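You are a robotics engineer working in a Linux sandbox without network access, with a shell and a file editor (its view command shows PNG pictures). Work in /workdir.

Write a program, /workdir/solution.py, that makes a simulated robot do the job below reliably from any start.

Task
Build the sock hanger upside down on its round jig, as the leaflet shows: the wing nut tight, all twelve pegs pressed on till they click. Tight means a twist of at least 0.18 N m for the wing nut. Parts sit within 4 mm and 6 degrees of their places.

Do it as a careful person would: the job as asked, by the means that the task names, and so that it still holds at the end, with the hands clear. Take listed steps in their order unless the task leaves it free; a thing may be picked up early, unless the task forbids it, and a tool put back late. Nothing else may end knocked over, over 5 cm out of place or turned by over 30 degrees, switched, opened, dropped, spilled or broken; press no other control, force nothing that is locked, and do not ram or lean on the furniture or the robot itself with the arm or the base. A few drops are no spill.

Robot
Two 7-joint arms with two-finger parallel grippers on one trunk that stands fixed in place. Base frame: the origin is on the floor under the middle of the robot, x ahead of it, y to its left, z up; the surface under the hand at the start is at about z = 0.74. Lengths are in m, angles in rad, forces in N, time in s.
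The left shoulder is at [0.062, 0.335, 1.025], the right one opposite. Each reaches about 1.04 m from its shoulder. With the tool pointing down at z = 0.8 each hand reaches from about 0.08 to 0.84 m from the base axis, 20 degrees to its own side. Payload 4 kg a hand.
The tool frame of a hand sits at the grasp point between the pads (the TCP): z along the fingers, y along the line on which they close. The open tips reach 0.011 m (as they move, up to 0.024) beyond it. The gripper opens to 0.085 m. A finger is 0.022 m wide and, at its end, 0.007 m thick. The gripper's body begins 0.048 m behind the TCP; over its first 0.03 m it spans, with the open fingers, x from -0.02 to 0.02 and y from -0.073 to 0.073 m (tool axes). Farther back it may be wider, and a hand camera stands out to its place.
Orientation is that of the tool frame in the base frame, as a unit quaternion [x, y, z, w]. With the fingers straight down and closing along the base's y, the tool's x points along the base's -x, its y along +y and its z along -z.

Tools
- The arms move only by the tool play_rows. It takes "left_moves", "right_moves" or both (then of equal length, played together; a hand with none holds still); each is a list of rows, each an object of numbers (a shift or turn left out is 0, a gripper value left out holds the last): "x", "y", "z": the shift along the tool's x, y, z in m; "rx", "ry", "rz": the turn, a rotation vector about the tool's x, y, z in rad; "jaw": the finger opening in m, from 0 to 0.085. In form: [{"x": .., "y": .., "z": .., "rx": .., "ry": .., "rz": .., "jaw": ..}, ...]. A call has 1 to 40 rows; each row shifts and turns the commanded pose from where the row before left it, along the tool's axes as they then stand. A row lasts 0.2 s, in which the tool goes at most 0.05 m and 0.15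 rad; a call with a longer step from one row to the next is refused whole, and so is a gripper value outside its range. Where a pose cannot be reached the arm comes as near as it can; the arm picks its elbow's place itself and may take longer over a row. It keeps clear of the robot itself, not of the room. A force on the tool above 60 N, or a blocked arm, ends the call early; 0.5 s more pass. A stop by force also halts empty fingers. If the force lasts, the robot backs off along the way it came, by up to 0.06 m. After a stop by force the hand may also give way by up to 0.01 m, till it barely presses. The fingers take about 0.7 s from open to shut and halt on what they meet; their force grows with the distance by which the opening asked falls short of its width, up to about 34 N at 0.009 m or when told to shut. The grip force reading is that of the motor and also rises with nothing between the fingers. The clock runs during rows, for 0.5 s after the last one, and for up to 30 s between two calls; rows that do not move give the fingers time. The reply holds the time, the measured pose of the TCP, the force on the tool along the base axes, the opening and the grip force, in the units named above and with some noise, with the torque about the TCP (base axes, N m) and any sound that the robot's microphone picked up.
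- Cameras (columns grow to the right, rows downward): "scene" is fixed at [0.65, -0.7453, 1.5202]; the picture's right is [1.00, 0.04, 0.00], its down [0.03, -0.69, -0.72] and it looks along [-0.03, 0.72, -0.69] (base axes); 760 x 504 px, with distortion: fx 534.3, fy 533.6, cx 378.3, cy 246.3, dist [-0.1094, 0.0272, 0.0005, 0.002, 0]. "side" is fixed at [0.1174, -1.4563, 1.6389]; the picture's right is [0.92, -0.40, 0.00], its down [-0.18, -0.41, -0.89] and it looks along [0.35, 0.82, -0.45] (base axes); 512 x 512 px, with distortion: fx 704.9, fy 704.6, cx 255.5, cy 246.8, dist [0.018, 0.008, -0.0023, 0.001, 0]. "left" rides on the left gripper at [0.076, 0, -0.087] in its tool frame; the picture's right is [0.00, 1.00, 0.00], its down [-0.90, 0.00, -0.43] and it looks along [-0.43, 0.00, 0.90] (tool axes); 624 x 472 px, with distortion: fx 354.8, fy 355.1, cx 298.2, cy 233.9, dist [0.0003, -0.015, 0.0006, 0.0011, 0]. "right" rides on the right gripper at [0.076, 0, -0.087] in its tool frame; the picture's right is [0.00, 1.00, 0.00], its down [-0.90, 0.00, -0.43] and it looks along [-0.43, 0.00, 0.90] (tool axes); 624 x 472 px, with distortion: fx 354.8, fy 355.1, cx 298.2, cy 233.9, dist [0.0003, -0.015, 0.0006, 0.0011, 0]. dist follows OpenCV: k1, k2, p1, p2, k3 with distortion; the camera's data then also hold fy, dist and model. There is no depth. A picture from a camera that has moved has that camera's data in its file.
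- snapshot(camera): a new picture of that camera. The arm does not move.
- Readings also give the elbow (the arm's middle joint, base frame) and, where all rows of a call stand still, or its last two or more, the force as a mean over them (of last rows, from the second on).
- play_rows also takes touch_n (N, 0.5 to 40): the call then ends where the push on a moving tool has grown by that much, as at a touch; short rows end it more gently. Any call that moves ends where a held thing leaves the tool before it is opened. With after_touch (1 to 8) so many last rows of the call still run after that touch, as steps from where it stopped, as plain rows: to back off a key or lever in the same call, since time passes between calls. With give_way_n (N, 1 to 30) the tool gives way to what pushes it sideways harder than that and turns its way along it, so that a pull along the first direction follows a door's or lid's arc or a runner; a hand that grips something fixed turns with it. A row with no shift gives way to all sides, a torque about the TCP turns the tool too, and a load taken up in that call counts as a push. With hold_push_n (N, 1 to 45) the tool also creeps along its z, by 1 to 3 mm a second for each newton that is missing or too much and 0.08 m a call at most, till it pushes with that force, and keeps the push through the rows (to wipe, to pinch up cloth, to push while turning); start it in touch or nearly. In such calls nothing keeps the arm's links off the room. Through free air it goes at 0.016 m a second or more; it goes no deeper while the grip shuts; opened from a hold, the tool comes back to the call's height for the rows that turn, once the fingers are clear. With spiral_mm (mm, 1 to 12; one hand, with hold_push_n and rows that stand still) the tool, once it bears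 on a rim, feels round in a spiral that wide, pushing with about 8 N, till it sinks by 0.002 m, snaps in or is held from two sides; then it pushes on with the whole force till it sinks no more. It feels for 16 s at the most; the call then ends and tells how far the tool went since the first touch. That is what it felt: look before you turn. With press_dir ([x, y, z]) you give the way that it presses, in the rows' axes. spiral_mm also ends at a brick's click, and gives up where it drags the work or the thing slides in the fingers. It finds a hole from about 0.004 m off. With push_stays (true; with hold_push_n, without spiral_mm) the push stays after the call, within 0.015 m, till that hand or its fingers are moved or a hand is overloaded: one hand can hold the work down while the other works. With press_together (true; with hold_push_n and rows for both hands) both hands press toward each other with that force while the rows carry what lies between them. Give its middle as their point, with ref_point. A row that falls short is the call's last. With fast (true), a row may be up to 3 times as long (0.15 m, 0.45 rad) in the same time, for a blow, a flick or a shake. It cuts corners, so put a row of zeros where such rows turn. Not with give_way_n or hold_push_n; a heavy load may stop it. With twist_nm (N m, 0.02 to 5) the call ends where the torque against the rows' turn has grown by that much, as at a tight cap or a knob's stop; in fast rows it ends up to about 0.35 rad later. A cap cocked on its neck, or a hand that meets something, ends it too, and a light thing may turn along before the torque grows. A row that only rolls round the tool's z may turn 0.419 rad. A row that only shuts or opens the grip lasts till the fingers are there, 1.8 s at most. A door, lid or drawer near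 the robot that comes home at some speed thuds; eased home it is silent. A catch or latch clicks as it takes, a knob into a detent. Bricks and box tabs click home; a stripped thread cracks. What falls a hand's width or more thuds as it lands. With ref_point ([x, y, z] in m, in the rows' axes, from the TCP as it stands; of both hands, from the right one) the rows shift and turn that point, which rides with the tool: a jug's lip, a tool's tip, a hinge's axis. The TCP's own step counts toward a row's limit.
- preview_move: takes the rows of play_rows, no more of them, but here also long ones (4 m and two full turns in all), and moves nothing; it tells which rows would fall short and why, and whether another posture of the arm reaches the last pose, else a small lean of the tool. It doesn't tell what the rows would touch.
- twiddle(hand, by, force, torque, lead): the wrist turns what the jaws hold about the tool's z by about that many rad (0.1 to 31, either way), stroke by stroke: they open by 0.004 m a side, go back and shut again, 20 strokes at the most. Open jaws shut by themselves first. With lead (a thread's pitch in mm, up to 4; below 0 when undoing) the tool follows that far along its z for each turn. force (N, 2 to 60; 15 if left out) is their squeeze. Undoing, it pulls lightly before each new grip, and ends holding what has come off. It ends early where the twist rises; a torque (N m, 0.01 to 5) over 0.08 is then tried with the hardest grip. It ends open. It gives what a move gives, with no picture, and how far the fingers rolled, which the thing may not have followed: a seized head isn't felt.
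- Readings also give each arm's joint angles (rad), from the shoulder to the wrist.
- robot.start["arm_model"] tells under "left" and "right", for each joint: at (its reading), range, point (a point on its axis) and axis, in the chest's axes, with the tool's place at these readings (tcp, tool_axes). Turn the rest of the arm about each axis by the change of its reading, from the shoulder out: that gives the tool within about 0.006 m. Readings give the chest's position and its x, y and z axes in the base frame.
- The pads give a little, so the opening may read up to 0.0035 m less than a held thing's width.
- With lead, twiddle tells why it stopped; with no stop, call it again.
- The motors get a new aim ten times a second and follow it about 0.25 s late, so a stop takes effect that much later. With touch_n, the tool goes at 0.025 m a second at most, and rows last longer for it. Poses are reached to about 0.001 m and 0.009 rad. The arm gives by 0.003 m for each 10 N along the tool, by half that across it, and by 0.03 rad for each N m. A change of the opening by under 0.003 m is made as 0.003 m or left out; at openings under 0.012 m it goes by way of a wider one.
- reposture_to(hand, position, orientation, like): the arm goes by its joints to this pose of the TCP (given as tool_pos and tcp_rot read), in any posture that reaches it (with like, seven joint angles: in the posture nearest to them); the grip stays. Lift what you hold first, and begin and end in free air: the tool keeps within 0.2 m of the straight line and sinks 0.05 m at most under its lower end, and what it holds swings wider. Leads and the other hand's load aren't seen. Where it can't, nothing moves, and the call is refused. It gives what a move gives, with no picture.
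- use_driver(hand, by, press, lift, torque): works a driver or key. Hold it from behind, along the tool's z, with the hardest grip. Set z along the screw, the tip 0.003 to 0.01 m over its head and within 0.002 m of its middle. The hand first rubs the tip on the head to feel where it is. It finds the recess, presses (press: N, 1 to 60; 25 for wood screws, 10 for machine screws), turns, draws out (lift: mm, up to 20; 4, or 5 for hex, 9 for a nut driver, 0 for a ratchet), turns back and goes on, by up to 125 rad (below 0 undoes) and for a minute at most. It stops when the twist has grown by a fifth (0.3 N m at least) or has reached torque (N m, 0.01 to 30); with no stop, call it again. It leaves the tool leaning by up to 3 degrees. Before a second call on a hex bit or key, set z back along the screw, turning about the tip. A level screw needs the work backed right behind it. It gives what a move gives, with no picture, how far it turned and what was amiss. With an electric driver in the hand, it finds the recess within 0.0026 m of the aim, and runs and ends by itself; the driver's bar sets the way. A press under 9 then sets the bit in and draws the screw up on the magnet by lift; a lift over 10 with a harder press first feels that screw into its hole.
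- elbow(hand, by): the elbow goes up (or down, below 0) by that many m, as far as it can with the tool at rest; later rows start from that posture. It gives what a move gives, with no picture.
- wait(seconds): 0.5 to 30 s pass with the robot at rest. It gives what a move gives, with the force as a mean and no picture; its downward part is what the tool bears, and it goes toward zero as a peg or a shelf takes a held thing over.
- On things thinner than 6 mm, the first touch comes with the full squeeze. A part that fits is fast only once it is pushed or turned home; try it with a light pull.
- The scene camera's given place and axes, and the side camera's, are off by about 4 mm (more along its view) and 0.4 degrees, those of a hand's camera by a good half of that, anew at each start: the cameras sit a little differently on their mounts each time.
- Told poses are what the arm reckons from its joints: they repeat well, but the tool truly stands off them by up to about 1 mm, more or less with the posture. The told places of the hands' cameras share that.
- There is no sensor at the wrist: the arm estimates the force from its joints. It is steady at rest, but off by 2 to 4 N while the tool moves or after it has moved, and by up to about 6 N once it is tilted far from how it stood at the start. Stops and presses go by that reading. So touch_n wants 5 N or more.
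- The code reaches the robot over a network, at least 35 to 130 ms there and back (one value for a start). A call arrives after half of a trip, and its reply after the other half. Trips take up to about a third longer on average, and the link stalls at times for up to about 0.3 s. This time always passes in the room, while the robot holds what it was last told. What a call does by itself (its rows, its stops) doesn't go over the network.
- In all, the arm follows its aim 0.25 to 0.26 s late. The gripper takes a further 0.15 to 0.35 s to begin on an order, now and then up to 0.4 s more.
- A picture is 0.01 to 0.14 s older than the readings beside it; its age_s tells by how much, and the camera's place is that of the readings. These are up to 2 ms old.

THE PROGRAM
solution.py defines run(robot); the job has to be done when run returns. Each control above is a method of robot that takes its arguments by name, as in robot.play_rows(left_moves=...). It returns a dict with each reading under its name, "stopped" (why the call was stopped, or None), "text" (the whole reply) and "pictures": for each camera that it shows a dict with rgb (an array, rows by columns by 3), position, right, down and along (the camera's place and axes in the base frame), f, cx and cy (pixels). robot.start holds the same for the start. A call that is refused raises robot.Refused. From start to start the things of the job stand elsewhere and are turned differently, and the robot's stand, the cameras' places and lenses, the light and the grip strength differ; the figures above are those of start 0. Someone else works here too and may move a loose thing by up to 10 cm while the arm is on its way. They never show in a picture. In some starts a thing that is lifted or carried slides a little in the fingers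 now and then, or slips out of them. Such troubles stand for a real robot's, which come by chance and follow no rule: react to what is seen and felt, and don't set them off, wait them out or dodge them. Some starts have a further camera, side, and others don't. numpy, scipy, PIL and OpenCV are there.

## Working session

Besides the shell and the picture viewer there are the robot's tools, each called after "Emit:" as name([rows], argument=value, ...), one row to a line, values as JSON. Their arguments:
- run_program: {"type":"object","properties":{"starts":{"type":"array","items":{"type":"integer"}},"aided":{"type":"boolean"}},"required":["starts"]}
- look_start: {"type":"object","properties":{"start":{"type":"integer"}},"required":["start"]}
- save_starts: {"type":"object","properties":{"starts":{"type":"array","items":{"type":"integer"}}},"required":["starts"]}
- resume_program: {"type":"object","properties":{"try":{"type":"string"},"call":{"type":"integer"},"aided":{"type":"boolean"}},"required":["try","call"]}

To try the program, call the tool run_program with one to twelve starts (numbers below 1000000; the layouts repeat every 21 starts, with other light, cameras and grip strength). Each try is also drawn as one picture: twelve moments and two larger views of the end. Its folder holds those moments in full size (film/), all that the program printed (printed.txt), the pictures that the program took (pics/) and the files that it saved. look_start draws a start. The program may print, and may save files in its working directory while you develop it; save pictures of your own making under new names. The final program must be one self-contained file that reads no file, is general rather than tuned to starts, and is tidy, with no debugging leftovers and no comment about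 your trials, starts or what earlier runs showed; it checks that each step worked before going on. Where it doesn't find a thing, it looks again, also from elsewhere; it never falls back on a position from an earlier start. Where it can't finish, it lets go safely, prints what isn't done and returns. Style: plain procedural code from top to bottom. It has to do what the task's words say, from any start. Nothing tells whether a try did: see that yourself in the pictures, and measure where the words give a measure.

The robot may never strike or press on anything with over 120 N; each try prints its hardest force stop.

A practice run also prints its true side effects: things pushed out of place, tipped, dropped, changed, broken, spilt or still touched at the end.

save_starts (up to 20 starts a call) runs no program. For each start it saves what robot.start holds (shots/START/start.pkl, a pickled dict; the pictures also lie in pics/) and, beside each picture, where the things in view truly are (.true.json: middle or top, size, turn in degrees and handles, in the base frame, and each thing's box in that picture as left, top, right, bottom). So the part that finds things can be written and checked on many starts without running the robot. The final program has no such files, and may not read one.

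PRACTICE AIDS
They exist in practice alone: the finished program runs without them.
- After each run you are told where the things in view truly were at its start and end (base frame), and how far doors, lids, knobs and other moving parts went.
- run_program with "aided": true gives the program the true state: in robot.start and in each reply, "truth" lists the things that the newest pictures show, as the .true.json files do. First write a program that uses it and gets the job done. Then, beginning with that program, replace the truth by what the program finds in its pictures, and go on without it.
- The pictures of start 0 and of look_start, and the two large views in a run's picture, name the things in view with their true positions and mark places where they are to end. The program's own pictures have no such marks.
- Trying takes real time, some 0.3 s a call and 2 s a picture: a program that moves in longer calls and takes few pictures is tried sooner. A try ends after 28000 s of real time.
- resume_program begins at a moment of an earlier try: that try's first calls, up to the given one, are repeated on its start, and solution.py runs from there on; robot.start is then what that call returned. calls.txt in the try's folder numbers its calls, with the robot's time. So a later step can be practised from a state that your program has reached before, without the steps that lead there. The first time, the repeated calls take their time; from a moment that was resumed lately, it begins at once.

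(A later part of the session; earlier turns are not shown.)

```bash
cd /workdir && cat src/b_models.py src/g_handle.py
```

```text
# ---------------------------------------------------------------- the hanger's parts and the jig

JIG_HEIGHT = 82.5 * MM
JIG_RADIUS = 154 * MM
PIN_RADIUS = 21 * MM
BOLT_TOP = 34.9 * MM
ARM_HEIGHT = 11 * MM
STUD_TOP = 20.2 * MM
STUDS = (63.5 * MM, 116 * MM)
COVER_HEIGHT = 9.2 * MM
PEG_HEIGHT = 68 * MM
BOARD_HEIGHT = 10.5 * MM


def hub_shape():
    block = [(28.35, -6.8), (37.3, -12.4), (39.4, 0), (37.3, 12.4), (28.35, 6.8)]
    blocks = [turned(block, (30 + 60 * k) * DEG) for k in range(6)]
    pins = circle(PIN_RADIUS / MM, corners=6)
    solids = [prism(outline, 0, 7.46) for outline in blocks]
    solids += [prism(circle(3, *pin, corners=8), 0, 9.9) for pin in pins] + [prism(circle(4), 0, 33.9)]
    lines = [loop(outline, 7.46) for outline in blocks] + [loop(circle(2.13, *pin, corners=12), 10.9) for pin in pins]
    return shape(solids, lines + [loop(circle(3.06, corners=12), 34.9)])


def jig_shape():
    """The round top, with one of its three legs toward the robot."""
    legs = circle(-121, corners=3)
    return shape([prism(circle(JIG_RADIUS / MM, corners=48), -13, 0)]
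                 + [prism(circle(14, *leg, corners=8), -79, -13) for leg in legs]
                 + [prism(circle(28, *leg, corners=12), -82.5, -79) for leg in legs])


def arm_shapes():
    """The whole arm; then its top and its two flanks alone, as only the face that is up stands out in a picture."""
    def studs(radius):
        return [prism(circle(radius, x / MM, corners=12), 10.7, 19.9) for x in STUDS]

    return ([shape([prism(circle(7.05), low, 10.7), box(5.5, 129.7, -6.27, 6.27, low, 10.7), *studs(2.8)], [loop(circle(3.6), 10.3)])
             for low in (0, 10)]
            + [shape([box(-4.5, 129.7, side * 5.5, side * 6.27, 0.2, 10.7), *studs(2.3)]) for side in (1, -1)])


def peg_shape():
    solids = [prism(circle(6.63), 0, 10.5), box(-2, 2, -4.7, 4.7, 10.5, 38)]
    lever = [[(8.6, 13.2), (11, 13.6), (7.4, 38.3), (2, 38.3)], [(0, 38.3), (7.4, 38.3), (7.2, 55.3), (0, 55.3)],
             [(0, 55.3), (7.2, 55.3), (3.7, 66.7), (2.9, 67.9), (0, 64.3)]]
    lips = [[(side * 3.1, -5.3, 67.9), (side * 3.1, 5.3, 67.9)] for side in (-1, 1)]
    return shape(solids + [plate(profile, 5.8, side) for profile in lever for side in (-1, 1)], lips)


def nut_shape():
    wing = [(7, 2.4), (16.2, 5.6), (21.8, 14.1), (20.3, 21.8), (14.1, 21.8), (7, 12.8)]
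    solids = [prism(circle(8.1, corners=24), 0, 12.4, circle(8.8, corners=24))]
    return shape(solids + [plate(wing, 2.24, side) for side in (-1, 1)], [loop(circle(4.3), 11.7)])


def cover_shape():
    return shape([prism(circle(26.5, corners=48), 0, 9.2)], [loop(circle(4.5), 8.5)])


def excess(more, less, low, high):
    return np.clip(((more - less) / (more + less + 20) - low) / (high - low), 0, 1)


def tints(rgb):
    """For each colour of part, a picture that is about 1 higher on such a part than beside it."""
    red, green, blue = np.moveaxis(rgb, 2, 0)
    return {"red": excess(red, green + np.maximum(green - blue, 0), 0.04, 0.28), "blue": excess(blue, red, 0.08, 0.35),
            "yellow": excess(green, blue, 0.15, 0.6), "white": np.log(rgb.min(2) + 10) / 0.4}


def lying(tip, roll):
    return frame(rotvec=(tip * DEG, 0, 0)) @ spin(roll * DEG)


# Of each kind of part: "period" is the turn after which it looks the same, "turns" are the ways in which it may sit
# in its place, and "rests" those in which it may lie about. "grips" are points (mm) to move it by. A fallen one is
# stood up by its "pinch" (point, width) and rights itself from a tilt of "slack" degrees.
ARM_BODY, *ARM_FACES = arm_shapes()
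HUB = {"name": "hub", "body": hub_shape(), "tint": None}
HUB_DISC = {"name": "hub", "body": shape([prism(circle(41, corners=48), 0, 6)]), "tint": "blue", "period": 6 * DEG,
            "middle": (0, 0, 3 * MM)}
ARM = {"name": "arm", "count": 6, "body": ARM_BODY, "tint": "white", "middle": (61 * MM, 0, 5.5 * MM),
       "period": 360 * DEG, "turns": [0], "rests": [np.eye(4), lying(90, 0), lying(-90, 0)],
       "grips": [(48, 0, 6), (84, 0, 6), (63.5, 0, 18)], "pinch": ((63.5, 0, 23), 0.0056), "slack": 35}
COVER = {"name": "cover", "count": 1, "body": cover_shape(), "tint": "blue", "middle": (0, 0, 4.6 * MM),
         "period": 6 * DEG, "turns": range(0, 360, 30), "rests": [np.eye(4)],
         "grips": [(0, 0, 4.6)], "pinch": ((0, 0, 4.6), 0.053), "slack": 40}
NUT = {"name": "wing nut", "count": 1, "body": nut_shape(), "tint": "yellow", "middle": (0, 0, 9 * MM),
       "period": 180 * DEG, "turns": range(0, 360, 15),
       "rests": [np.eye(4), lying(87, 17), lying(87, -17), lying(108, 0), lying(180, 0)],
       "grips": [(0, 0, 7), (20, 0, 18), (-20, 0, 18)], "pinch": ((0, 0, 16), 0.0425), "slack": 12}
PEG = {"name": "peg", "count": 12, "body": peg_shape(), "tint": "red", "middle": (0, 0, 34 * MM),
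       "period": 180 * DEG, "turns": [0, 180], "rests": [np.eye(4), lying(91, 0), lying(95, 90)],
       "grips": [(0, 0, 48), (0, 0, 30), (0, 0, 62), (0, 0, 5)], "pinch": ((0, 0, 48), 0.014), "slack": 0}
JIG = jig_shape()
BOARD_PATCH = shape([box(-30, 30, -30, 30, -10.5, -4), prism(circle(2.6, corners=8), -4, 9)])


# ---------------------------------------------------------------- the hands

OPEN = 0.085
MOUNT = frame((0.0755, 0, -0.0872), (0, -25.5 * DEG, 0)) @ spin(90 * DEG)


def tip_length(opening):
    """How far the finger tips reach beyond the TCP; they swing on links."""
    return np.sqrt(0.05715 ** 2 - (opening / 2 - 0.0055) ** 2) - 0.03275


def finger_solids(opening):
    inner, tip = opening / 2 / MM, tip_length(opening) / MM
    links = [(inner + 3, tip - 38), (inner + 14, tip - 37), (inner + 33, tip - 44), (68, -70), (7, -84)]
    links = np.array([[(side * (14.5 + 0.085 * (tip - 37 - z)), y, z) for y, z in links] for side in (-1, 1)])
    finger = [box(-11, 11, inner, inner + 7, tip - 38, tip), box(-9, 9, inner + 7, inner + 13.5, tip - 40, tip - 6), links]
    palm = plate([(-20, -48), (20, -48), (43, -85), (-43, -85)], 16)[..., [1, 0, 2]]
    return [solid * (1, side, 1) for solid in finger for side in (-1, 1)] + [palm]


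@functools.lru_cache(maxsize=None)
def hand_shape(opening):
    camera = plate([(35, -127), (77, -116), (99, -106), (89, -83), (64, -93), (35, -115)], 16)
    return shape(finger_solids(opening) + [camera, box(-20, 20, -68, 68, -100, -70), box(-57, -30, -20, 20, -122, -84),
                                           prism(circle(40, corners=12), -190, -100), box(30, 80, -48, 48, -172, -138),
                                           prism(circle(48, corners=12), -355, -190)])


def pads_shape():
    """The edges of the two wide open pads, as the hand's own camera sees them."""
    lines, tip, root = [], 10.8, -26.6
    for side in (-1, 1):
        face, seam, back = side * 42.55, side * 44.05, side * 49.15
        lines += [[(11, back, tip - 3), (11, back, root + 1)], [(11, seam, tip - 3), (11, seam, root + 1)],
                  [(11, back - 0.7 * side, root), (11, seam + 0.7 * side, root)],
                  [(-11, face, tip - 4), (-11, face, root + 1)], [(8, face, tip), (-8, face, tip)],
                  [(-11, face + 0.4 * side, root), (-11, face + 2.5 * side, root)],
                  [(10.5, back - side, tip - 2.8), (10.5, face + side, tip - 2.8)]]
    return shape(lines=lines)


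PADS = {"name": "pads", "body": pads_shape(), "tint": None}


# ---------------------------------------------------------------- taking and carrying parts

FIRMLY_HELD = (0.8, 0.4, 0.4, 0.5, 0.4, 0.5)
SLID = (4, 0.3, 4, 0.4, 8, 0.6)
SLIDING_WAY = np.array([(0.0, 1.0)])  # a part that slides between the pads moves up or down in the picture
TOUCH = 14


def let_go(job, hand):
    set_jaw(job, hand, hand["load"]["opening"])
    hand["load"] = None
    move(job, hand, within_reach(hand, backed_off(job, hand["pose"], 0.03)))


def still_holds(job, hand):
    """Whether the load is still between the fingers; if not, the hand opens and counts as empty."""
    load = hand["load"]
    if load and (abs(hand["opening"] - load["width"]) > load["give"] or hand["opening"] < 1.5 * MM):
        note_loss(job, hand["pose"][:3, 3])
        let_go(job, hand)
    return bool(hand["load"])


def pick_up(job, hand, thing, hold, margin):
    """Looks at the thing from close by, goes down round it, grips and lifts it. False if the hand ends empty."""
    travel(job, hand, backed_off(job, thing["pose"] @ hold["grasp"]), hold["opening"])
    path = look_again(job, hand, thing) and way_out(job, hand, thing, hold, FULL_REACH, margin - MM)
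    tool = thing["pose"] @ hold["grasp"]
    if path:
        job["loose"] = without(job["loose"], thing)
        hand["load"] = dict(hold, part=thing["part"])
        move(job, hand, tool @ frame((0, 0, -0.035)))
        move(job, hand, tool @ frame((0, 0, -0.004)), touch_n=TOUCH)
        if length(hand["pose"][:3, 3] - tool[:3, 3]) > 7 * MM:
            note_loss(job, middle_of(thing))
            let_go(job, hand)
    if hand["load"]:
        move(job, hand, tool)
        hand["load"]["grasp"] = hold["grasp"] @ frame((inv(tool) @ hand["pose"])[:3, 3] * (1, 0, 1))
        set_jaw(job, hand, 0.0)
    if still_holds(job, hand):
        move(job, hand, *path, step=0.025)
    if not still_holds(job, hand):
        job["tried"].append(tool)
    return bool(hand["load"])


def spare_height(job, pose, load):
    """How far the hand and its load could come down from this pose and still pass over what stands near."""
    points = apply(pose, np.r_[hand_shape(load["width"])["dots"], apply(inv(load["grasp"]), load["part"]["body"]["dots"])])
    spare = points[:, 2].min() - job["table"] - 0.02
    for body, place in obstacles(job):
        corners = apply(place, body["corners"])
        middle = (corners.min(0) + corners.max(0))[:2] / 2
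        near = length(points[:, :2] - middle) < length(corners[:, :2] - middle).max() + 0.02
        spare = min(spare, points[near, 2].min(initial=np.inf) - corners[:, 2].max())
    return spare - 0.015


def carry(job, hand, goal):
    """Takes the load to above the goal, no higher than it has to go, so that it cannot fall far. False if it is lost."""
    poses = way_across(job, hand, goal)
    level = max(goal[2, 3], *(pose[2, 3] - spare_height(job, pose, hand["load"]) for pose in poses))
    move(job, hand, *(raised(pose, min(level - pose[2, 3], 0)) for pose in poses))
    if still_holds(job, hand) and turn_wrist_back(job, hand):
        move(job, hand, *way_across(job, hand, goal))
    return still_holds(job, hand)


def carry_to_jig(job, hand, goal):
    """Takes the load well away from the table's edge, turns it there beside the jig, and takes it over the rim."""
    here, gate = hand["pose"][:3, 3], beside_jig(job, hand, 0.04, 0.26)
    inland = np.array([max(here[0], gate[0]), here[1], job["table"]])
    gate = np.array([inland[0], max(here[1], gate[1], key=abs), job["table"]])
    stops = [frame(inland - here) @ hand["pose"], frame(gate - goal[:3, 3]) @ goal] if off_centre(job, here) > JIG_RADIUS else []
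    return all(carry(job, hand, stop) for stop in stops + [goal])


def put_down(job, hand, spot, in_doubt=False):
    """Lowers the load onto a spot till it touches the table, and lets go. Unless surely upright, it is looked for afresh."""
    tool = spot["pose"] @ hand["load"]["grasp"]
    if carry(job, hand, tool):
        move(job, hand, raised(tool, 0.015))
    if still_holds(job, hand):
        move(job, hand, raised(tool, -1.5 * MM), touch_n=TOUCH)
    if still_holds(job, hand):
        let_go(job, hand)
        job["loose"].append(spot)
        if in_doubt or not is_upright(spot["pose"], 2 * DEG):
            note_loss(job, middle_of(spot), spot)


def give_back(job, hand):
    """Puts a load that cannot be fitted as it is held back on the table, so that it can be taken afresh."""
    load = hand["load"]
    spots = list(free_spots(job, hand, load["part"], righted(hand["pose"] @ inv(load["grasp"])), 0.02, range(0, 360, 45)))
    spot = next((spot for spot in spots if way_out(job, hand, spot, load, EASY_REACH, 0.01)), spots[0])
    put_down(job, hand, spot, in_doubt=True)


def drag(job, hand, thing, tool, pull):
    """Presses the shut fingertips on a thing and draws it along."""
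    expected = middle_of(thing)
    travel(job, hand, backed_off(job, tool), 0.0)
    if look_again(job, hand, thing) and length(middle_of(thing) - expected) < 5 * MM:
        move(job, hand, raised(tool, 2 * MM), touch_n=TOUCH)
        push = {"hold_push_n": 8, "press_dir": (-tool[2, :3]).tolist()}
        play(job, hand, [{"x": 0.0}] * 8 + rows_through(tool, [frame(pull) @ tool], 0.005), **push)
        move(job, hand, backed_off(job, hand["pose"]))
        note_loss(job, expected + pull, thing)
    job["tried"].append(tool)


def work_on(job, hand, things, places):
    """Picks one of the things up for one of the places, which it gives; failing that, makes one easier to take.

    Gives None if the hand ends empty, and False if there is nothing that it can do.
    """
    for margin in (3 * MM, MM):
        for thing, place in itertools.product(things, places):
            if hold := plan_fitting(job, hand, thing, place, margin):
                return place if pick_up(job, hand, thing, hold, margin) else None
        for thing in things:
            if plan := plan_shift(job, hand, thing, places[0], margin):
                return put_down(job, hand, plan[1]) if pick_up(job, hand, thing, plan[0], margin) else None
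    for thing in things:
        if plan := plan_drag(job, hand, thing):
            return drag(job, hand, thing, *plan)
    return False


def fetch(job, hand, places):
    """Picks up a part for one of the places and gives that place; None if this hand cannot get one."""
    part, dead_ends = places[0]["part"], 0
    for _ in range(12):
        if job["lost at"] is not None:
            hunt(job, hand, part)
        things = sorted(loose(job, part), key=lambda thing: off_centre(job, middle_of(thing)))
        outcome = work_on(job, hand, [thing for thing in things if on_jig(job, thing)], places)
        if outcome is False:
            outcome = work_on(job, hand, [thing for thing in things if not on_jig(job, thing)], places)
        if outcome:
            return outcome
        if outcome is False and dead_ends:
            break
        if outcome is False:
            dead_ends += 1
            note_loss(job, middle_of(things[0]) if things else job["hub"][:3, 3], things[0] if things else None)
    return None


def sight(job, hand):
    """Measures, in one picture, how the load lies in the fingers and where the hanger stands. False unless both are seen."""
    view, load = look(job, hand), hand["load"]
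    expected, pivot = view["tool"] @ inv(load["grasp"]), view["tool"] @ frame(load["contact"])
    held, share = locate([view], load["part"], expected, FIRMLY_HELD, pivot=pivot, widths=(6, 3, 2, 2), ways=SLIDING_WAY)
    if share < (0.5 if load["part"] is PEG else 0.7):
        seeds = [pivot @ frame(rotvec=(0, turn * DEG, 0)) @ inv(pivot) @ expected for turn in (0, -12, 12)]
        slid, slid_share = max((locate([view], load["part"], seed, SLID, pivot=pivot, widths=widths, ways=SLIDING_WAY)
                                for seed in seeds for widths in ((10, 6, 3, 2, 2), (30, 16, 8, 4, 2, 2))), key=best_fit)
        if slid_share > max(0.7, share + 0.2):
            held, share = slid, slid_share
    if share > 0.25:
        load["grasp"] = inv(held) @ view["tool"]
    return follow_hub(job, view, [(load["part"]["body"], held)]).max() > 0.35 and share > 0.25


def off_place(job, hand, place):
    """How the load stands off its place: sideways, in height and in angle."""
    relative = inv(where(job, place)) @ hand["pose"] @ inv(hand["load"]["grasp"])
    return length(relative[:2, 3]), relative[2, 3], length(rotvec_of(relative))


def line_up(job, hand, place, height):
    """Brings the load to this height straight over its place. False if that fails; the load may then be lost."""
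    def goal():
        return raised(where(job, place), height) @ hand["load"]["grasp"]

    if not carry_to_jig(job, hand, raised(goal(), 0.02)):
        return False
    for attempt in range(7):
        if not (still_holds(job, hand) and sight(job, hand) and reaches(job, hand, goal(), None, FULL_REACH + 8 * MM)):
            return False
        aside, above, angle = off_place(job, hand, place)
        if aside < (0.3 + 0.2 * attempt) * MM and abs(above - height) < 2 * MM and angle < 1.5 * DEG:
            return True
        move(job, hand, raised(goal(), hand["pose"][2, 3] - goal()[2, 3]), goal(), step=0.015)
    return False
```

```bash
cd /workdir && cat src/f_plan.py
```

```text
# ---------------------------------------------------------------- choosing grasps

STANDOFF = 0.05
STEEPEST_LEAN = 68 * DEG


def grasp_at(point, lowest, width, opening, yaw, pitch):
    """A way to hold a part: the pads meet it at this point and end at the height lowest (mm, in the part's frame)."""
    aside = 3.5 * np.clip(pitch / 15, -1, 1) * (point[2] - lowest < 8)
    depth = (point[2] - lowest - (8.5 - abs(aside)) * abs(np.sin(pitch * DEG))) / np.cos(pitch * DEG)
    contact = np.array([aside * MM, 0, tip_length(width) - depth * MM])
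    return {"grasp": hand_pose(np.array(point) * MM, yaw * DEG, pitch * DEG) @ frame(-contact),
            "contact": contact, "width": width, "opening": opening, "give": 3.5 * MM}


def fitting_grasps(part):
    """The grasps by which a part can be put in its place, the best first."""
    if part is ARM:
        return [grasp_at((48, 0, 6), 2, 0.0128, opening, 0, pitch) for opening in (0.032, 0.022) for pitch in (-5, 5, 15, 20)]
    if part is COVER:
        return [grasp_at((0, 0, 5), 1.5, 0.053, 0.072, yaw, pitch) for pitch in (-10, -20, -28) for yaw in range(0, 360, 15)]
    if part is NUT:
        return [grasp_at((0, 0, 10), 1.5, 0.0175, 0.036, yaw, 0) for yaw in (0, 180)]
    return [grasp_at((0, 0, 56), 43, 0.0114, 0.028, yaw, pitch) for pitch in (-15, -25, -32, -38) for yaw in (0, 180)]


def rough_grasps(thing):
    """Grasps from all sides on a thing as it lies, roomy and deep ones first. They only serve to move it."""
    pose, dots = thing["pose"], apply(thing["pose"], thing["part"]["body"]["dots"]) / MM
    yaws = yaw_of(pose) + np.arange(0, 360, 15) * DEG
    for (depth, room), grip in itertools.product(((6.3, 13), (6.3, 7), (3.5, 9)), thing["part"]["grips"]):
        point = apply(pose, np.array(grip) * MM) / MM
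        lowest = max(bottom_of(thing) / MM + 1.5, point[2] - depth)
        seen = [turned((dots - point)[dots[:, 2] > lowest, :2], -yaw) for yaw in yaws]
        spans = [np.r_[0, flat[np.abs(flat[:, 0]) < 11, 1]] for flat in seen]
        widths = np.array([np.ptp(span) for span in spans])
        squeezed = minimum_filter1d(widths, 5, mode="wrap")
        for k, pitch in itertools.product(np.argsort(widths), (-15, -30, 0, -45, 15, -60)):
            if 3 < widths[k] < min(1.1 * squeezed[k] + 3.5, 72):
                centre = point + level_way(yaws[k] + 90 * DEG) * (spans[k].min() + widths[k] / 2)
                hold = grasp_at(centre, lowest, round(max(squeezed[k], widths[k] - 4)) * MM, round(widths[k] + room) * MM, yaws[k] / DEG, pitch)
                yield dict(hold, grasp=inv(pose) @ hold["grasp"], give=6 * MM)


def fallen_grasps(thing):
    """Grasps across a part that lies on its side, with the hand at all sorts of leans."""
    (point, width), pose = thing["part"]["pinch"], thing["pose"]
    point = apply(pose, np.array(point) * MM) / MM
    lowest = max(bottom_of(thing) / MM + 1.5, point[2] - 7)
    for pitch, yaw in itertools.product((0,) if thing["part"] is ARM else (-45, -55, -35, -25, -10, 0, 15), (0, 180)):
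        hold = grasp_at(point, lowest, width, width + 0.016, azimuth(pose[:3, 2]) / DEG + yaw, pitch)
        yield dict(hold, grasp=inv(pose) @ hold["grasp"], give=6 * MM)


def obstacles(job, thing=None):
    """All that is known to stand about, except this loose thing; what it lies on is set a little lower."""
    jig = jig_body(job, 4 * MM if thing and on_jig(job, thing) else 0)
    return [jig, (HUB["body"], job["hub"])] + built_bodies(job) + job["board"] + loose_bodies(job, thing)


def is_clear(job, body, poses, thing, margin):
    others = obstacles(job, thing)
    return all(gap_between(body, pose, other, place, max(margin, MM)) >= margin for pose in poses for other, place in others)


def reaches(job, hand, tool, load, limit):
    """Whether the arm can take up this pose and go up from it, clear of the wall and without bending the wrist too far."""
    spans = [stretch(hand, pose) for pose in (tool, raised(tool, carry_lift(job, tool, load)))]
    return (SHORT_REACH < min(spans) and max(spans) < limit
            and outward_lean(hand, tool) < 27 * DEG and -tool[2, 2] > np.cos(STEEPEST_LEAN)
            and apply(tool, WRIST)[1] < LEFTMOST_WRIST and elbow_for(hand, tool)[1] < LEFTMOST_ELBOW)


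def backed_off(job, tool, distance=STANDOFF):
    """The tool drawn back along its axis by this distance, and further where it reaches under the jig."""
    under = max(JIG_RADIUS + 0.02 - off_centre(job, tool[:3, 3]), 0) * (tool[2, 3] < job["hub"][2, 3])
    return tool @ frame((0, 0, -distance - under))


def way_in_is_clear(job, thing, tool, opening, margin):
    body, ready = hand_shape(opening), backed_off(job, tool)
    above = raised(ready, carry_lift(job, ready, None))
    room = np.where(body["corners"][:, 2] < -0.04, 0.01, -MM)
    return ((apply(tool, body["corners"])[:, 2] > job["table"] + room).all() and is_clear(job, body, [tool], thing, margin)
            and is_clear(job, body, blend(tool, ready, step=0.015) + blend(ready, above, step=0.02), thing, margin))


def way_out(job, hand, thing, hold, limit, margin):
    """The poses by which the hand lifts a loose thing, or None if it cannot take it so."""
    body, tool, load = thing["part"]["body"], thing["pose"] @ hold["grasp"], dict(hold, part=thing["part"])
    if not (reaches(job, hand, tool, load, limit) and way_in_is_clear(job, thing, tool, hold["opening"], margin)):
        return None
    room = min(gap_between(body, thing["pose"], other, place, 4 * MM) for other, place in obstacles(job, thing)) - MM
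    outward = unit((tool[:3, 3] - job["hub"][:3, 3]) * (1, 1, 0))
    for slide, lift in [(0, 3 * MM), *itertools.product((0.02, 0.04, 0.07, 0.1), (3 * MM, 0.012, 0.025))]:
        low = [raised(tool, lift), frame(slide * outward) @ raised(tool, lift)]
        high = raised(low[1], carry_lift(job, low[1], load))
        path = blend(raised(tool, 3 * MM), low[0], step=0.01)[:-1] + blend(*low, step=0.01) + blend(low[1], high, step=0.01)
        if (is_clear(job, body, [step @ inv(hold["grasp"]) for step in path[2:]], thing, min(room, 2 * MM) if slide else room)
                and is_clear(job, hand_shape(hold["width"]), path[::2], thing, min(margin, 2 * MM))):
            return low + [raised(low[1], 0.015)]
    return None


def like_poses(job, place):
    return [where(job, place) @ spin(turn * DEG) for turn in place["part"]["turns"]]


def plan_fitting(job, hand, thing, place, margin):
    """A grasp by which a loose thing can go straight to this place."""
    part, goals = thing["part"], like_poses(job, place)
    limit = FULL_REACH if part is NUT else EASY_REACH
    for hold in fitting_grasps(part) if is_upright(thing["pose"]) else ():
        if (any(reaches(job, hand, goal @ hold["grasp"], dict(hold, part=part), limit) for goal in goals)
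                and way_out(job, hand, thing, hold, EASY_REACH, margin)):
            return hold
    return None


def handy_place(job, hand):
    return beside_jig(job, hand, 0.04, abs(hand["shoulder"][1]))


def free_spots(job, hand, part, pose, room, turns):
    """Where a part, in this attitude but turned by one of the turns, would lie on the table with room round it."""
    points = [beside_jig(job, hand, x, y)
              for x in np.arange(-0.1, 0.15, 0.02) for y in np.arange(0.17, 0.53, 0.025) if np.hypot(x, y) > 0.21]
    thing = {"part": part, "pose": pose}
    centred = frame(-np.r_[middle_of(thing)[:2], bottom_of(thing)]) @ pose
    for point in sorted(points, key=lambda point: length(point - handy_place(job, hand))):
        for turn in turns:
            spot = {"part": part, "pose": frame(point) @ spin(turn * DEG) @ centred, "merit": 1.0}
            if is_clear(job, part["body"], [spot["pose"]], spot, room):
                yield spot


def righted(pose, slack=0.0):
    """The pose, tipped back the shortest way till it is upright but for slack."""
    tilt = np.arccos(np.clip(pose[2, 2], -1, 1))
    return frame(rotvec=unit(np.cross(pose[:3, 2], UP)) * max(tilt - slack, 0)) @ pose


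def was_tried(job, tool):
    return any(length(tool[:3, 3] - other[:3, 3]) < 6 * MM and length(rotvec_of(inv(tool) @ other)) < 20 * DEG for other in job["tried"])


def usable(job, hand, thing, holds, margin):
    """The first few of the holds by which the hand can lift the thing and which have not failed on it before."""
    holds = (hold for hold in holds if not was_tried(job, thing["pose"] @ hold["grasp"]))
    return list(itertools.islice((hold for hold in holds if way_out(job, hand, thing, hold, EASY_REACH, margin)), 12))


def spot_for(job, hand, thing, holds, pose, suits):
    """One of the holds, and a spot that suits, on which the hand can set the thing down in the attitude of this pose.

    The fingers are kept from pointing along the forearm there, where the wrist may flip over.
    """
    job = dict(job, loose=without(job["loose"], thing))
    upward = [hold for hold in holds if -(pose @ hold["grasp"])[2, 2] > np.cos(STEEPEST_LEAN)]
    for spot in free_spots(job, hand, thing["part"], pose, 0.015, (0, 30, -30, 60, -60, 90, -90, 135, -135, 180)) if upward else ():
        fitting = [hold for hold in upward if reaches(job, hand, spot["pose"] @ hold["grasp"], None, EASY_REACH)
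                   and outward_lean(hand, spot["pose"] @ hold["grasp"]) > -31 * DEG]
        for hold in fitting if fitting and suits(job, spot) else ():
            if way_out(job, hand, spot, hold, EASY_REACH, 0.01):
                return hold, spot
    return None


def plan_shift(job, hand, thing, place, margin):
    """A grasp and a spot by which an awkward thing can be set upright where it is easy to take.

    A fallen one that cannot be stood up from where it lies is first laid down where it can; from under the jig, anywhere.
    """
    def easy_to_take(job, spot):
        return not is_upright(spot["pose"], 2 * DEG) or plan_fitting(job, hand, spot, place, 0.01)

    def stand_up(job, thing, margin=0.01):
        upright = righted(thing["pose"], thing["part"]["slack"] * DEG)
        holds = [hold for hold in fallen_grasps(thing) if -(upright @ hold["grasp"])[2, 2] > np.cos(60 * DEG)]
        return spot_for(job, hand, thing, usable(job, hand, thing, holds, margin), upright, easy_to_take)

    if is_upright(thing["pose"]):
        holds = usable(job, hand, thing, itertools.chain(fitting_grasps(thing["part"]), rough_grasps(thing)), margin)
        return spot_for(job, hand, thing, holds, righted(thing["pose"]), easy_to_take)
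    holds = usable(job, hand, thing, itertools.chain(fallen_grasps(thing), rough_grasps(thing)), margin)
    plan = stand_up(job, thing, margin) or spot_for(job, hand, thing, holds, thing["pose"], stand_up)
    if not plan and not on_jig(job, thing) and off_centre(job, middle_of(thing)) < JIG_RADIUS + 0.02:
        return spot_for(job, hand, thing, holds, thing["pose"], lambda job, spot: True)
    return plan


def plan_drag(job, hand, thing):
    """A pose in which the shut fingertips press on a low thing, and the shift that draws it into the open."""
    def room_after(pull, heights):
        return min(gap_between(body, raised(frame(pull) @ pose, height), other, place, 0.06)
                   for height in heights for other, place in obstacles(job, thing)[int(on_jig(job, thing)):])

    def top_at(point):
        above = apply(inv(pose), point + 0.1 * UP)
        return point + UP * max(0.1 - first_hit(body, above, above[None] - pose[2, :3])[0], 0)

    body, pose, middle = thing["part"]["body"], thing["pose"], middle_of(thing)
    if middle[2] > bottom_of(thing) + 0.02:
        return None
    points = [top_at(middle + 0.014 * level_way(azimuth(middle - job["hub"][:3, 3])) * (thing["part"] is COVER)),
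              top_at(max(apply(pose, np.array(thing["part"]["grips"]) * MM), key=lambda point: off_centre(job, point)))]
    least = min(room_after(0 * UP, [0]) - MM, 2 * MM)
    pulls = [reach * level_way(way * DEG) for reach in (0.06, 0.03) for way in range(0, 360, 20)]
    pulls = [pull for pull in pulls if all(room_after(pull * k, [0]) > least for k in (0.25, 0.5, 0.75, 1)) and (
        off_centre(job, middle + pull) < JIG_RADIUS - 0.03 if on_jig(job, thing)
        else off_centre(job, middle + pull) > min(off_centre(job, middle) + 0.015, 0.25) and (middle + pull)[0] > 0.53)]
    pulls.sort(key=lambda pull: 0.5 * length(middle + pull - handy_place(job, hand)) * (not on_jig(job, thing)) - room_after(pull, [0, 0.075]))
    leans = (10, 20, 28, 36, 45, 53, 60, 66) if pulls else ()
    for point, lean, way, yaw in itertools.product(points, leans, range(0, 360, 20), range(0, 360, 30)):
        tool = join(np.r_[0, 0, 0, lean * DEG * level_way(way * DEG)[:2], yaw * DEG])
        tips = apply(tool, [(x, y, tip_length(0)) for x in (-0.011, 0.011) for y in (-0.007, 0.007)])
        tool[:3, 3] = point - tips[tips[:, 2] < tips[:, 2].min() + MM].mean(0)
        if (reaches(job, hand, tool, None, EASY_REACH) and not was_tried(job, tool)
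                and way_in_is_clear(job, thing, raised(tool, 3 * MM), 0.0, 3 * MM)):
            for pull in pulls[:8]:
                path = [frame(pull * k) @ raised(tool, 3 * MM) for k in (1, 0.7, 0.35)]
                if (reaches(job, hand, path[0], None, EASY_REACH) and is_clear(job, hand_shape(0.0), path, thing, 3 * MM)
                        and way_in_is_clear(job, thing, path[0], 0.0, 3 * MM)):
                    return tool, pull
    return None
```

```bash
cd /workdir && cat src/e_find.py
```

```text
# ---------------------------------------------------------------- keeping track of the hanger

GOOD_FIT = 0.55


def find_hub(job, hand):
    """Finds the hub, and from it and the open pads how this hand's camera really sits."""
    floor = job["table"] + JIG_HEIGHT
    guesses = [job["hub"][:2, 3]] * 2 if "hub" in job else []
    for x, y in guesses + [(0.68, 0), (0.62, 0.15), (0.62, -0.15), (0.78, 0), (0.55, 0)]:
        places = [job["hub"]] if guesses else likely_places(
            look_from(job, hand, np.array([x, y, floor]), 0.3), HUB_DISC, np.eye(4), floor, [])
        guesses = guesses[1:]
        if not places:
            continue
        views = [look_from(job, hand, places[0][:3, 3], 0.17, swing * DEG) for swing in (-50, 50)]
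        hub, _ = max((locate(views[:1], HUB, places[0] @ spin(turn * DEG), (4, 4, 8, 0.2, 0.2, 6), widths=(20, 10, 5, 2))
                      for turn in range(0, 60, 12)), key=best_fit)

        def frames(x):
            return [frame(six[:3] * MM, six[3:] * DEG) for six in x.reshape(-1, 6)]

        def poses_for(x):
            shift, mount, *slack = frames(x)
            return ([view["tool"] @ inv(error @ mount) @ inv(view["tool"]) @ hub @ shift for view, error in zip(views, slack)]
                    + [view["tool"] @ inv(mount) for view in views])

        sights = [(view, HUB, [(view["fingers"], view["tool"], False)]) for view in views] + [(view, PADS, []) for view in views]
        spread = np.r_[3, 3, 3, 0.1, 0.1, 3, 2.5, 2.5, 2.5, 0.3, 0.3, 0.3, [0.3, 0.3, 0.3, 0.1, 0.1, 0.05] * 2]
        x, shares, _ = fit(sights, poses_for, spread, (28, 18, 10, 5, 3, 2, 2))
        if shares.min() > GOOD_FIT:
            shift, hand["mount error"], *_ = frames(x)
            job["hub"] = frame((hub @ shift)[:3, 3]) @ spin(yaw_of(hub @ shift))
            job["table"] = job["hub"][2, 3] - JIG_HEIGHT
            job["ceiling"] = job["hub"][2, 3] + BOLT_TOP + 0.008
            return
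    raise Stuck("the hub was not found")


def new_place(part, seat, on=None):
    """A place for a part, on the hub or on another part; play is how the part stands off it once it is in."""
    return {"part": part, "seat": seat, "on": on, "play": np.eye(4)}


def where(job, place):
    return where(job, place["on"]) @ place["seat"] @ place["play"] if place else job["hub"]


def built(job, part):
    return [place for place in job["built"] if place["part"] is part]


def built_bodies(job, besides=None):
    return [(place["part"]["body"], where(job, place)) for place in without(job["built"], besides)]


def jig_body(job, sunk=0.0):
    return JIG, frame(job["hub"][:3, 3] - sunk * UP)


def screening(bodies):
    return [(body, pose, False) for body, pose in bodies]


def follow_hub(job, view, hidden_by=(), widest=16):
    """Notes where the hub now stands in the jig, and the arms and the cover on the hub: all of them have some play.

    They are sought up to widest pixels away. Gives the share of edges that fit, for the hub and for each of those parts.
    """
    places = built(job, ARM) + built(job, COVER)

    def plays_for(x):
        return [frame((a * MM, b * MM, 0), (0, 0, yaw_of(place["play"]) + turn * DEG))
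                for place, (a, b, turn) in zip(places, x[4:].reshape(-1, 3))]

    def poses_for(x):
        hub = job["hub"] @ frame(x[:3] * MM, (0, 0, x[3] * DEG))
        return [hub] + [hub @ place["seat"] @ play for place, play in zip(places, plays_for(x))]

    in_front = [(view["fingers"], view["tool"]), *hidden_by]
    sights = [(view, place["part"] if place else HUB, screening(in_front + built_bodies(job, place))) for place in [None] + places]
    spread = np.r_[1.5, 1.5, 1.2, 1.5, [0.25, 0.25, 1.5] * len(places)]
    x, shares, _ = max((fit(sights, poses_for, spread, widths) for widths in ((6, 3, 2, 2), (widest, widest // 2 + 2, 6, 3, 2, 2))),
                       key=lambda result: result[1].sum())
    if shares.max() > GOOD_FIT:
        job["hub"] = raised(poses_for(x)[0], -x[2] * MM)
        for place, play in zip(places, plays_for(x)):
            place["play"] = play
    return shares


def look_over(job, hand):
    """Looks at the whole hanger from two sides, and from further ones till it has been seen well twice."""
    seen = 0
    for swing in (-60, 60, 0, -100, 100):
        seen += follow_hub(job, look_from(job, hand, job["hub"][:3, 3], 0.24, swing * DEG), widest=30).mean() > 0.45
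        if seen == 2:
            return
    raise Stuck("the hanger is no longer seen in its jig")


# ---------------------------------------------------------------- finding loose parts

ON_FLOOR = (3, 3, 0.4, 0.15, 0.15, 5)
ANYHOW = (4, 4, 8, 10, 10, 10)


def middle_of(thing):
    return apply(thing["pose"], thing["part"]["middle"])


def bottom_of(thing):
    return apply(thing["pose"], thing["part"]["body"]["corners"])[:, 2].min()


def on_jig(job, thing):
    return bottom_of(thing) > job["hub"][2, 3] - 0.02 and off_centre(job, middle_of(thing)) < JIG_RADIUS + 0.01


def off_centre(job, point):
    return length(point[:2] - job["hub"][:2, 3])


def loose(job, part):
    return [thing for thing in job["loose"] if thing["part"] is part]


def loose_bodies(job, besides=None):
    return [(thing["part"]["body"], thing["pose"]) for thing in without(job["loose"], besides)]


def missing(job, part):
    return part["count"] - len(built(job, part)) - len(loose(job, part))


def note_things(job, part, found):
    """Adds finds to the loose things; of two that overlap, the one that fits its pictures better stays.

    An arm on its side also passes for an upright one, but not the other way round, so it is given a start.
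    """
    for pose, share in sorted(found, key=best_fit, reverse=True):
        find = {"part": part, "pose": pose, "merit": share + 0.15 * (part is ARM and not is_upright(pose))}
        middle, height = middle_of(find), bottom_of(find) - job["table"] - JIG_HEIGHT * on_jig(job, find)
        if (share < (0.4 if part is PEG and is_upright(pose) else GOOD_FIT)
                or not -5 * MM < height < 0.025 or middle[0] < 0.45 or length(middle[:2]) > 1.05
                or any(gap_between(part["body"], pose, body, place) < -2.5 * MM for body, place in built_bodies(job))):
            continue
        rivals = [thing for thing in loose(job, part) if gap_between(part["body"], pose, part["body"], thing["pose"]) < -1.5 * MM]
        if all(find["merit"] > thing["merit"] for thing in rivals):
            job["loose"] = functools.reduce(without, rivals, job["loose"]) + [find]


def scan(job, views, part, thorough):
    """Notes the parts of this kind that the views show upright; if thorough, any new ones, however and wherever they lie."""
    known = built_bodies(job) + (loose_bodies(job) if thorough else [])
    rests = part["rests"] if thorough else [np.eye(4)]
    heights = [0] + [BOARD_HEIGHT] * (thorough or part is PEG) + [JIG_HEIGHT] * thorough
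    for rest, height, view in itertools.product(rests, heights, views):
        floor, screens, found = job["table"] + height, known + [jig_body(job)] * (height < JIG_HEIGHT), []
        for pose in search(view, part, rest, floor, screens):
            settled, share = locate(views, part, pose, ON_FLOOR, screening(screens), widths=(4, 2, 2))
            found.append((raised(settled, floor - bottom_of({"part": part, "pose": settled})), share))
            if thorough and share < 0.75:
                propped, share = locate(views, part, pose, ANYHOW, screening(screens), widths=(16, 10, 6, 3, 2, 2))
                found.append((propped, share - 0.1))
        note_things(job, part, found)


def beside_jig(job, hand, ahead, aside):
    """A point of the table on the hand's own side of the jig."""
    return job["hub"][:3, 3] + (ahead, np.sign(hand["shoulder"][1]) * aside, -JIG_HEIGHT)


def lookouts(job, hand):
    """Where to look for a missing part, as (target, swing, pitch): from above, then under the jig, then from aside."""
    centre, side, lost_at = job["hub"][:3, 3], np.sign(hand["shoulder"][1]), job["lost at"]
    targets = [centre] + [beside_jig(job, hand, *place) for place in ((-0.08, 0.26), (0.13, 0.24), (0, 0.45))]
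    under = [centre + 0.11 * level_way(side * way * DEG) - JIG_HEIGHT * UP for way in (150, 100, 70)]
    if lost_at is not None:
        targets, under = (sorted(points, key=lambda point: length((point - lost_at)[:2])) for points in (targets, under))
    first = [lost_at] if lost_at is not None and side * lost_at[1] > -JIG_RADIUS else []
    return ([(target, (0, 40, -40)[len(job["tried"]) % 3] * DEG, -22 * DEG) for target in first]
            + [(target, 0, -22 * DEG) for target in targets]
            + [(target, azimuth(centre - target) - azimuth(hand["shoulder"] - target), 25 * DEG) for target in under]
            + [(target, swing * DEG, -22 * DEG) for target in targets[:3] for swing in (60, -60)])


def hunt(job, hand, part):
    """Looks for the parts of this kind that are missing, first where one was lost, then all round on the hand's side."""
    def look_round(target, swing, pitch, further):
        height = JIG_HEIGHT * (off_centre(job, target) < JIG_RADIUS and target[2] > job["table"] + 0.05)
        target = np.r_[target[:2], job["table"] + height]
        views = [look_from(job, hand, target, job["ceiling"] - target[2] + further, swing, pitch + more * DEG, lean * DEG)
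                 for more, lean in ((0, 25), (17, 0), (0, -25))]
        scan(job, views, part, True)

    for target, swing, pitch in lookouts(job, hand):
        if missing(job, part) <= 0:
            break
        known = job["loose"]
        look_round(target, swing, pitch, 0.14 if target is job["lost at"] else 0.19)
        for thing in functools.reduce(without, known, job["loose"]):
            if length((middle_of(thing) - target)[:2]) > 0.05:
                job["loose"] = without(job["loose"], thing)
                look_round(middle_of(thing), swing, pitch, 0.14)
    job["lost at"] = None


def survey(job, hand, parts):
    """Finds the parts of these kinds that are laid out on the hand's side of the jig."""
    for ahead, aside, pitch in ((-0.08, 0.28, -16), (0.13, 0.26, -24)):
        views = [look_from(job, hand, beside_jig(job, hand, ahead, aside), 0.34, 0, pitch * DEG, lean * DEG)
                 for lean in (0, -20 * np.sign(hand["shoulder"][1]))]
        for part in parts:
            scan(job, views, part, False)
    for part in parts:
        hunt(job, hand, part)


def note_loss(job, position, thing=None):
    job["lost at"], job["loose"] = position, without(job["loose"], thing)


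def look_again(job, hand, thing):
    """Refines a loose thing's pose from where the hand stands. False if it is not there."""
    others = screening(built_bodies(job) + ([] if on_jig(job, thing) else [jig_body(job)]))
    others += [(other["part"]["body"], other["pose"], other["part"] is thing["part"]) for other in without(job["loose"], thing)]
    pose, share = locate([look(job, hand)], thing["part"], thing["pose"], ON_FLOOR, others)
    if share < 0.33:
        note_loss(job, middle_of(thing), thing)
        return False
    thing["pose"] = raised(pose, thing["pose"][2, 3] - pose[2, 3])
    return True
```

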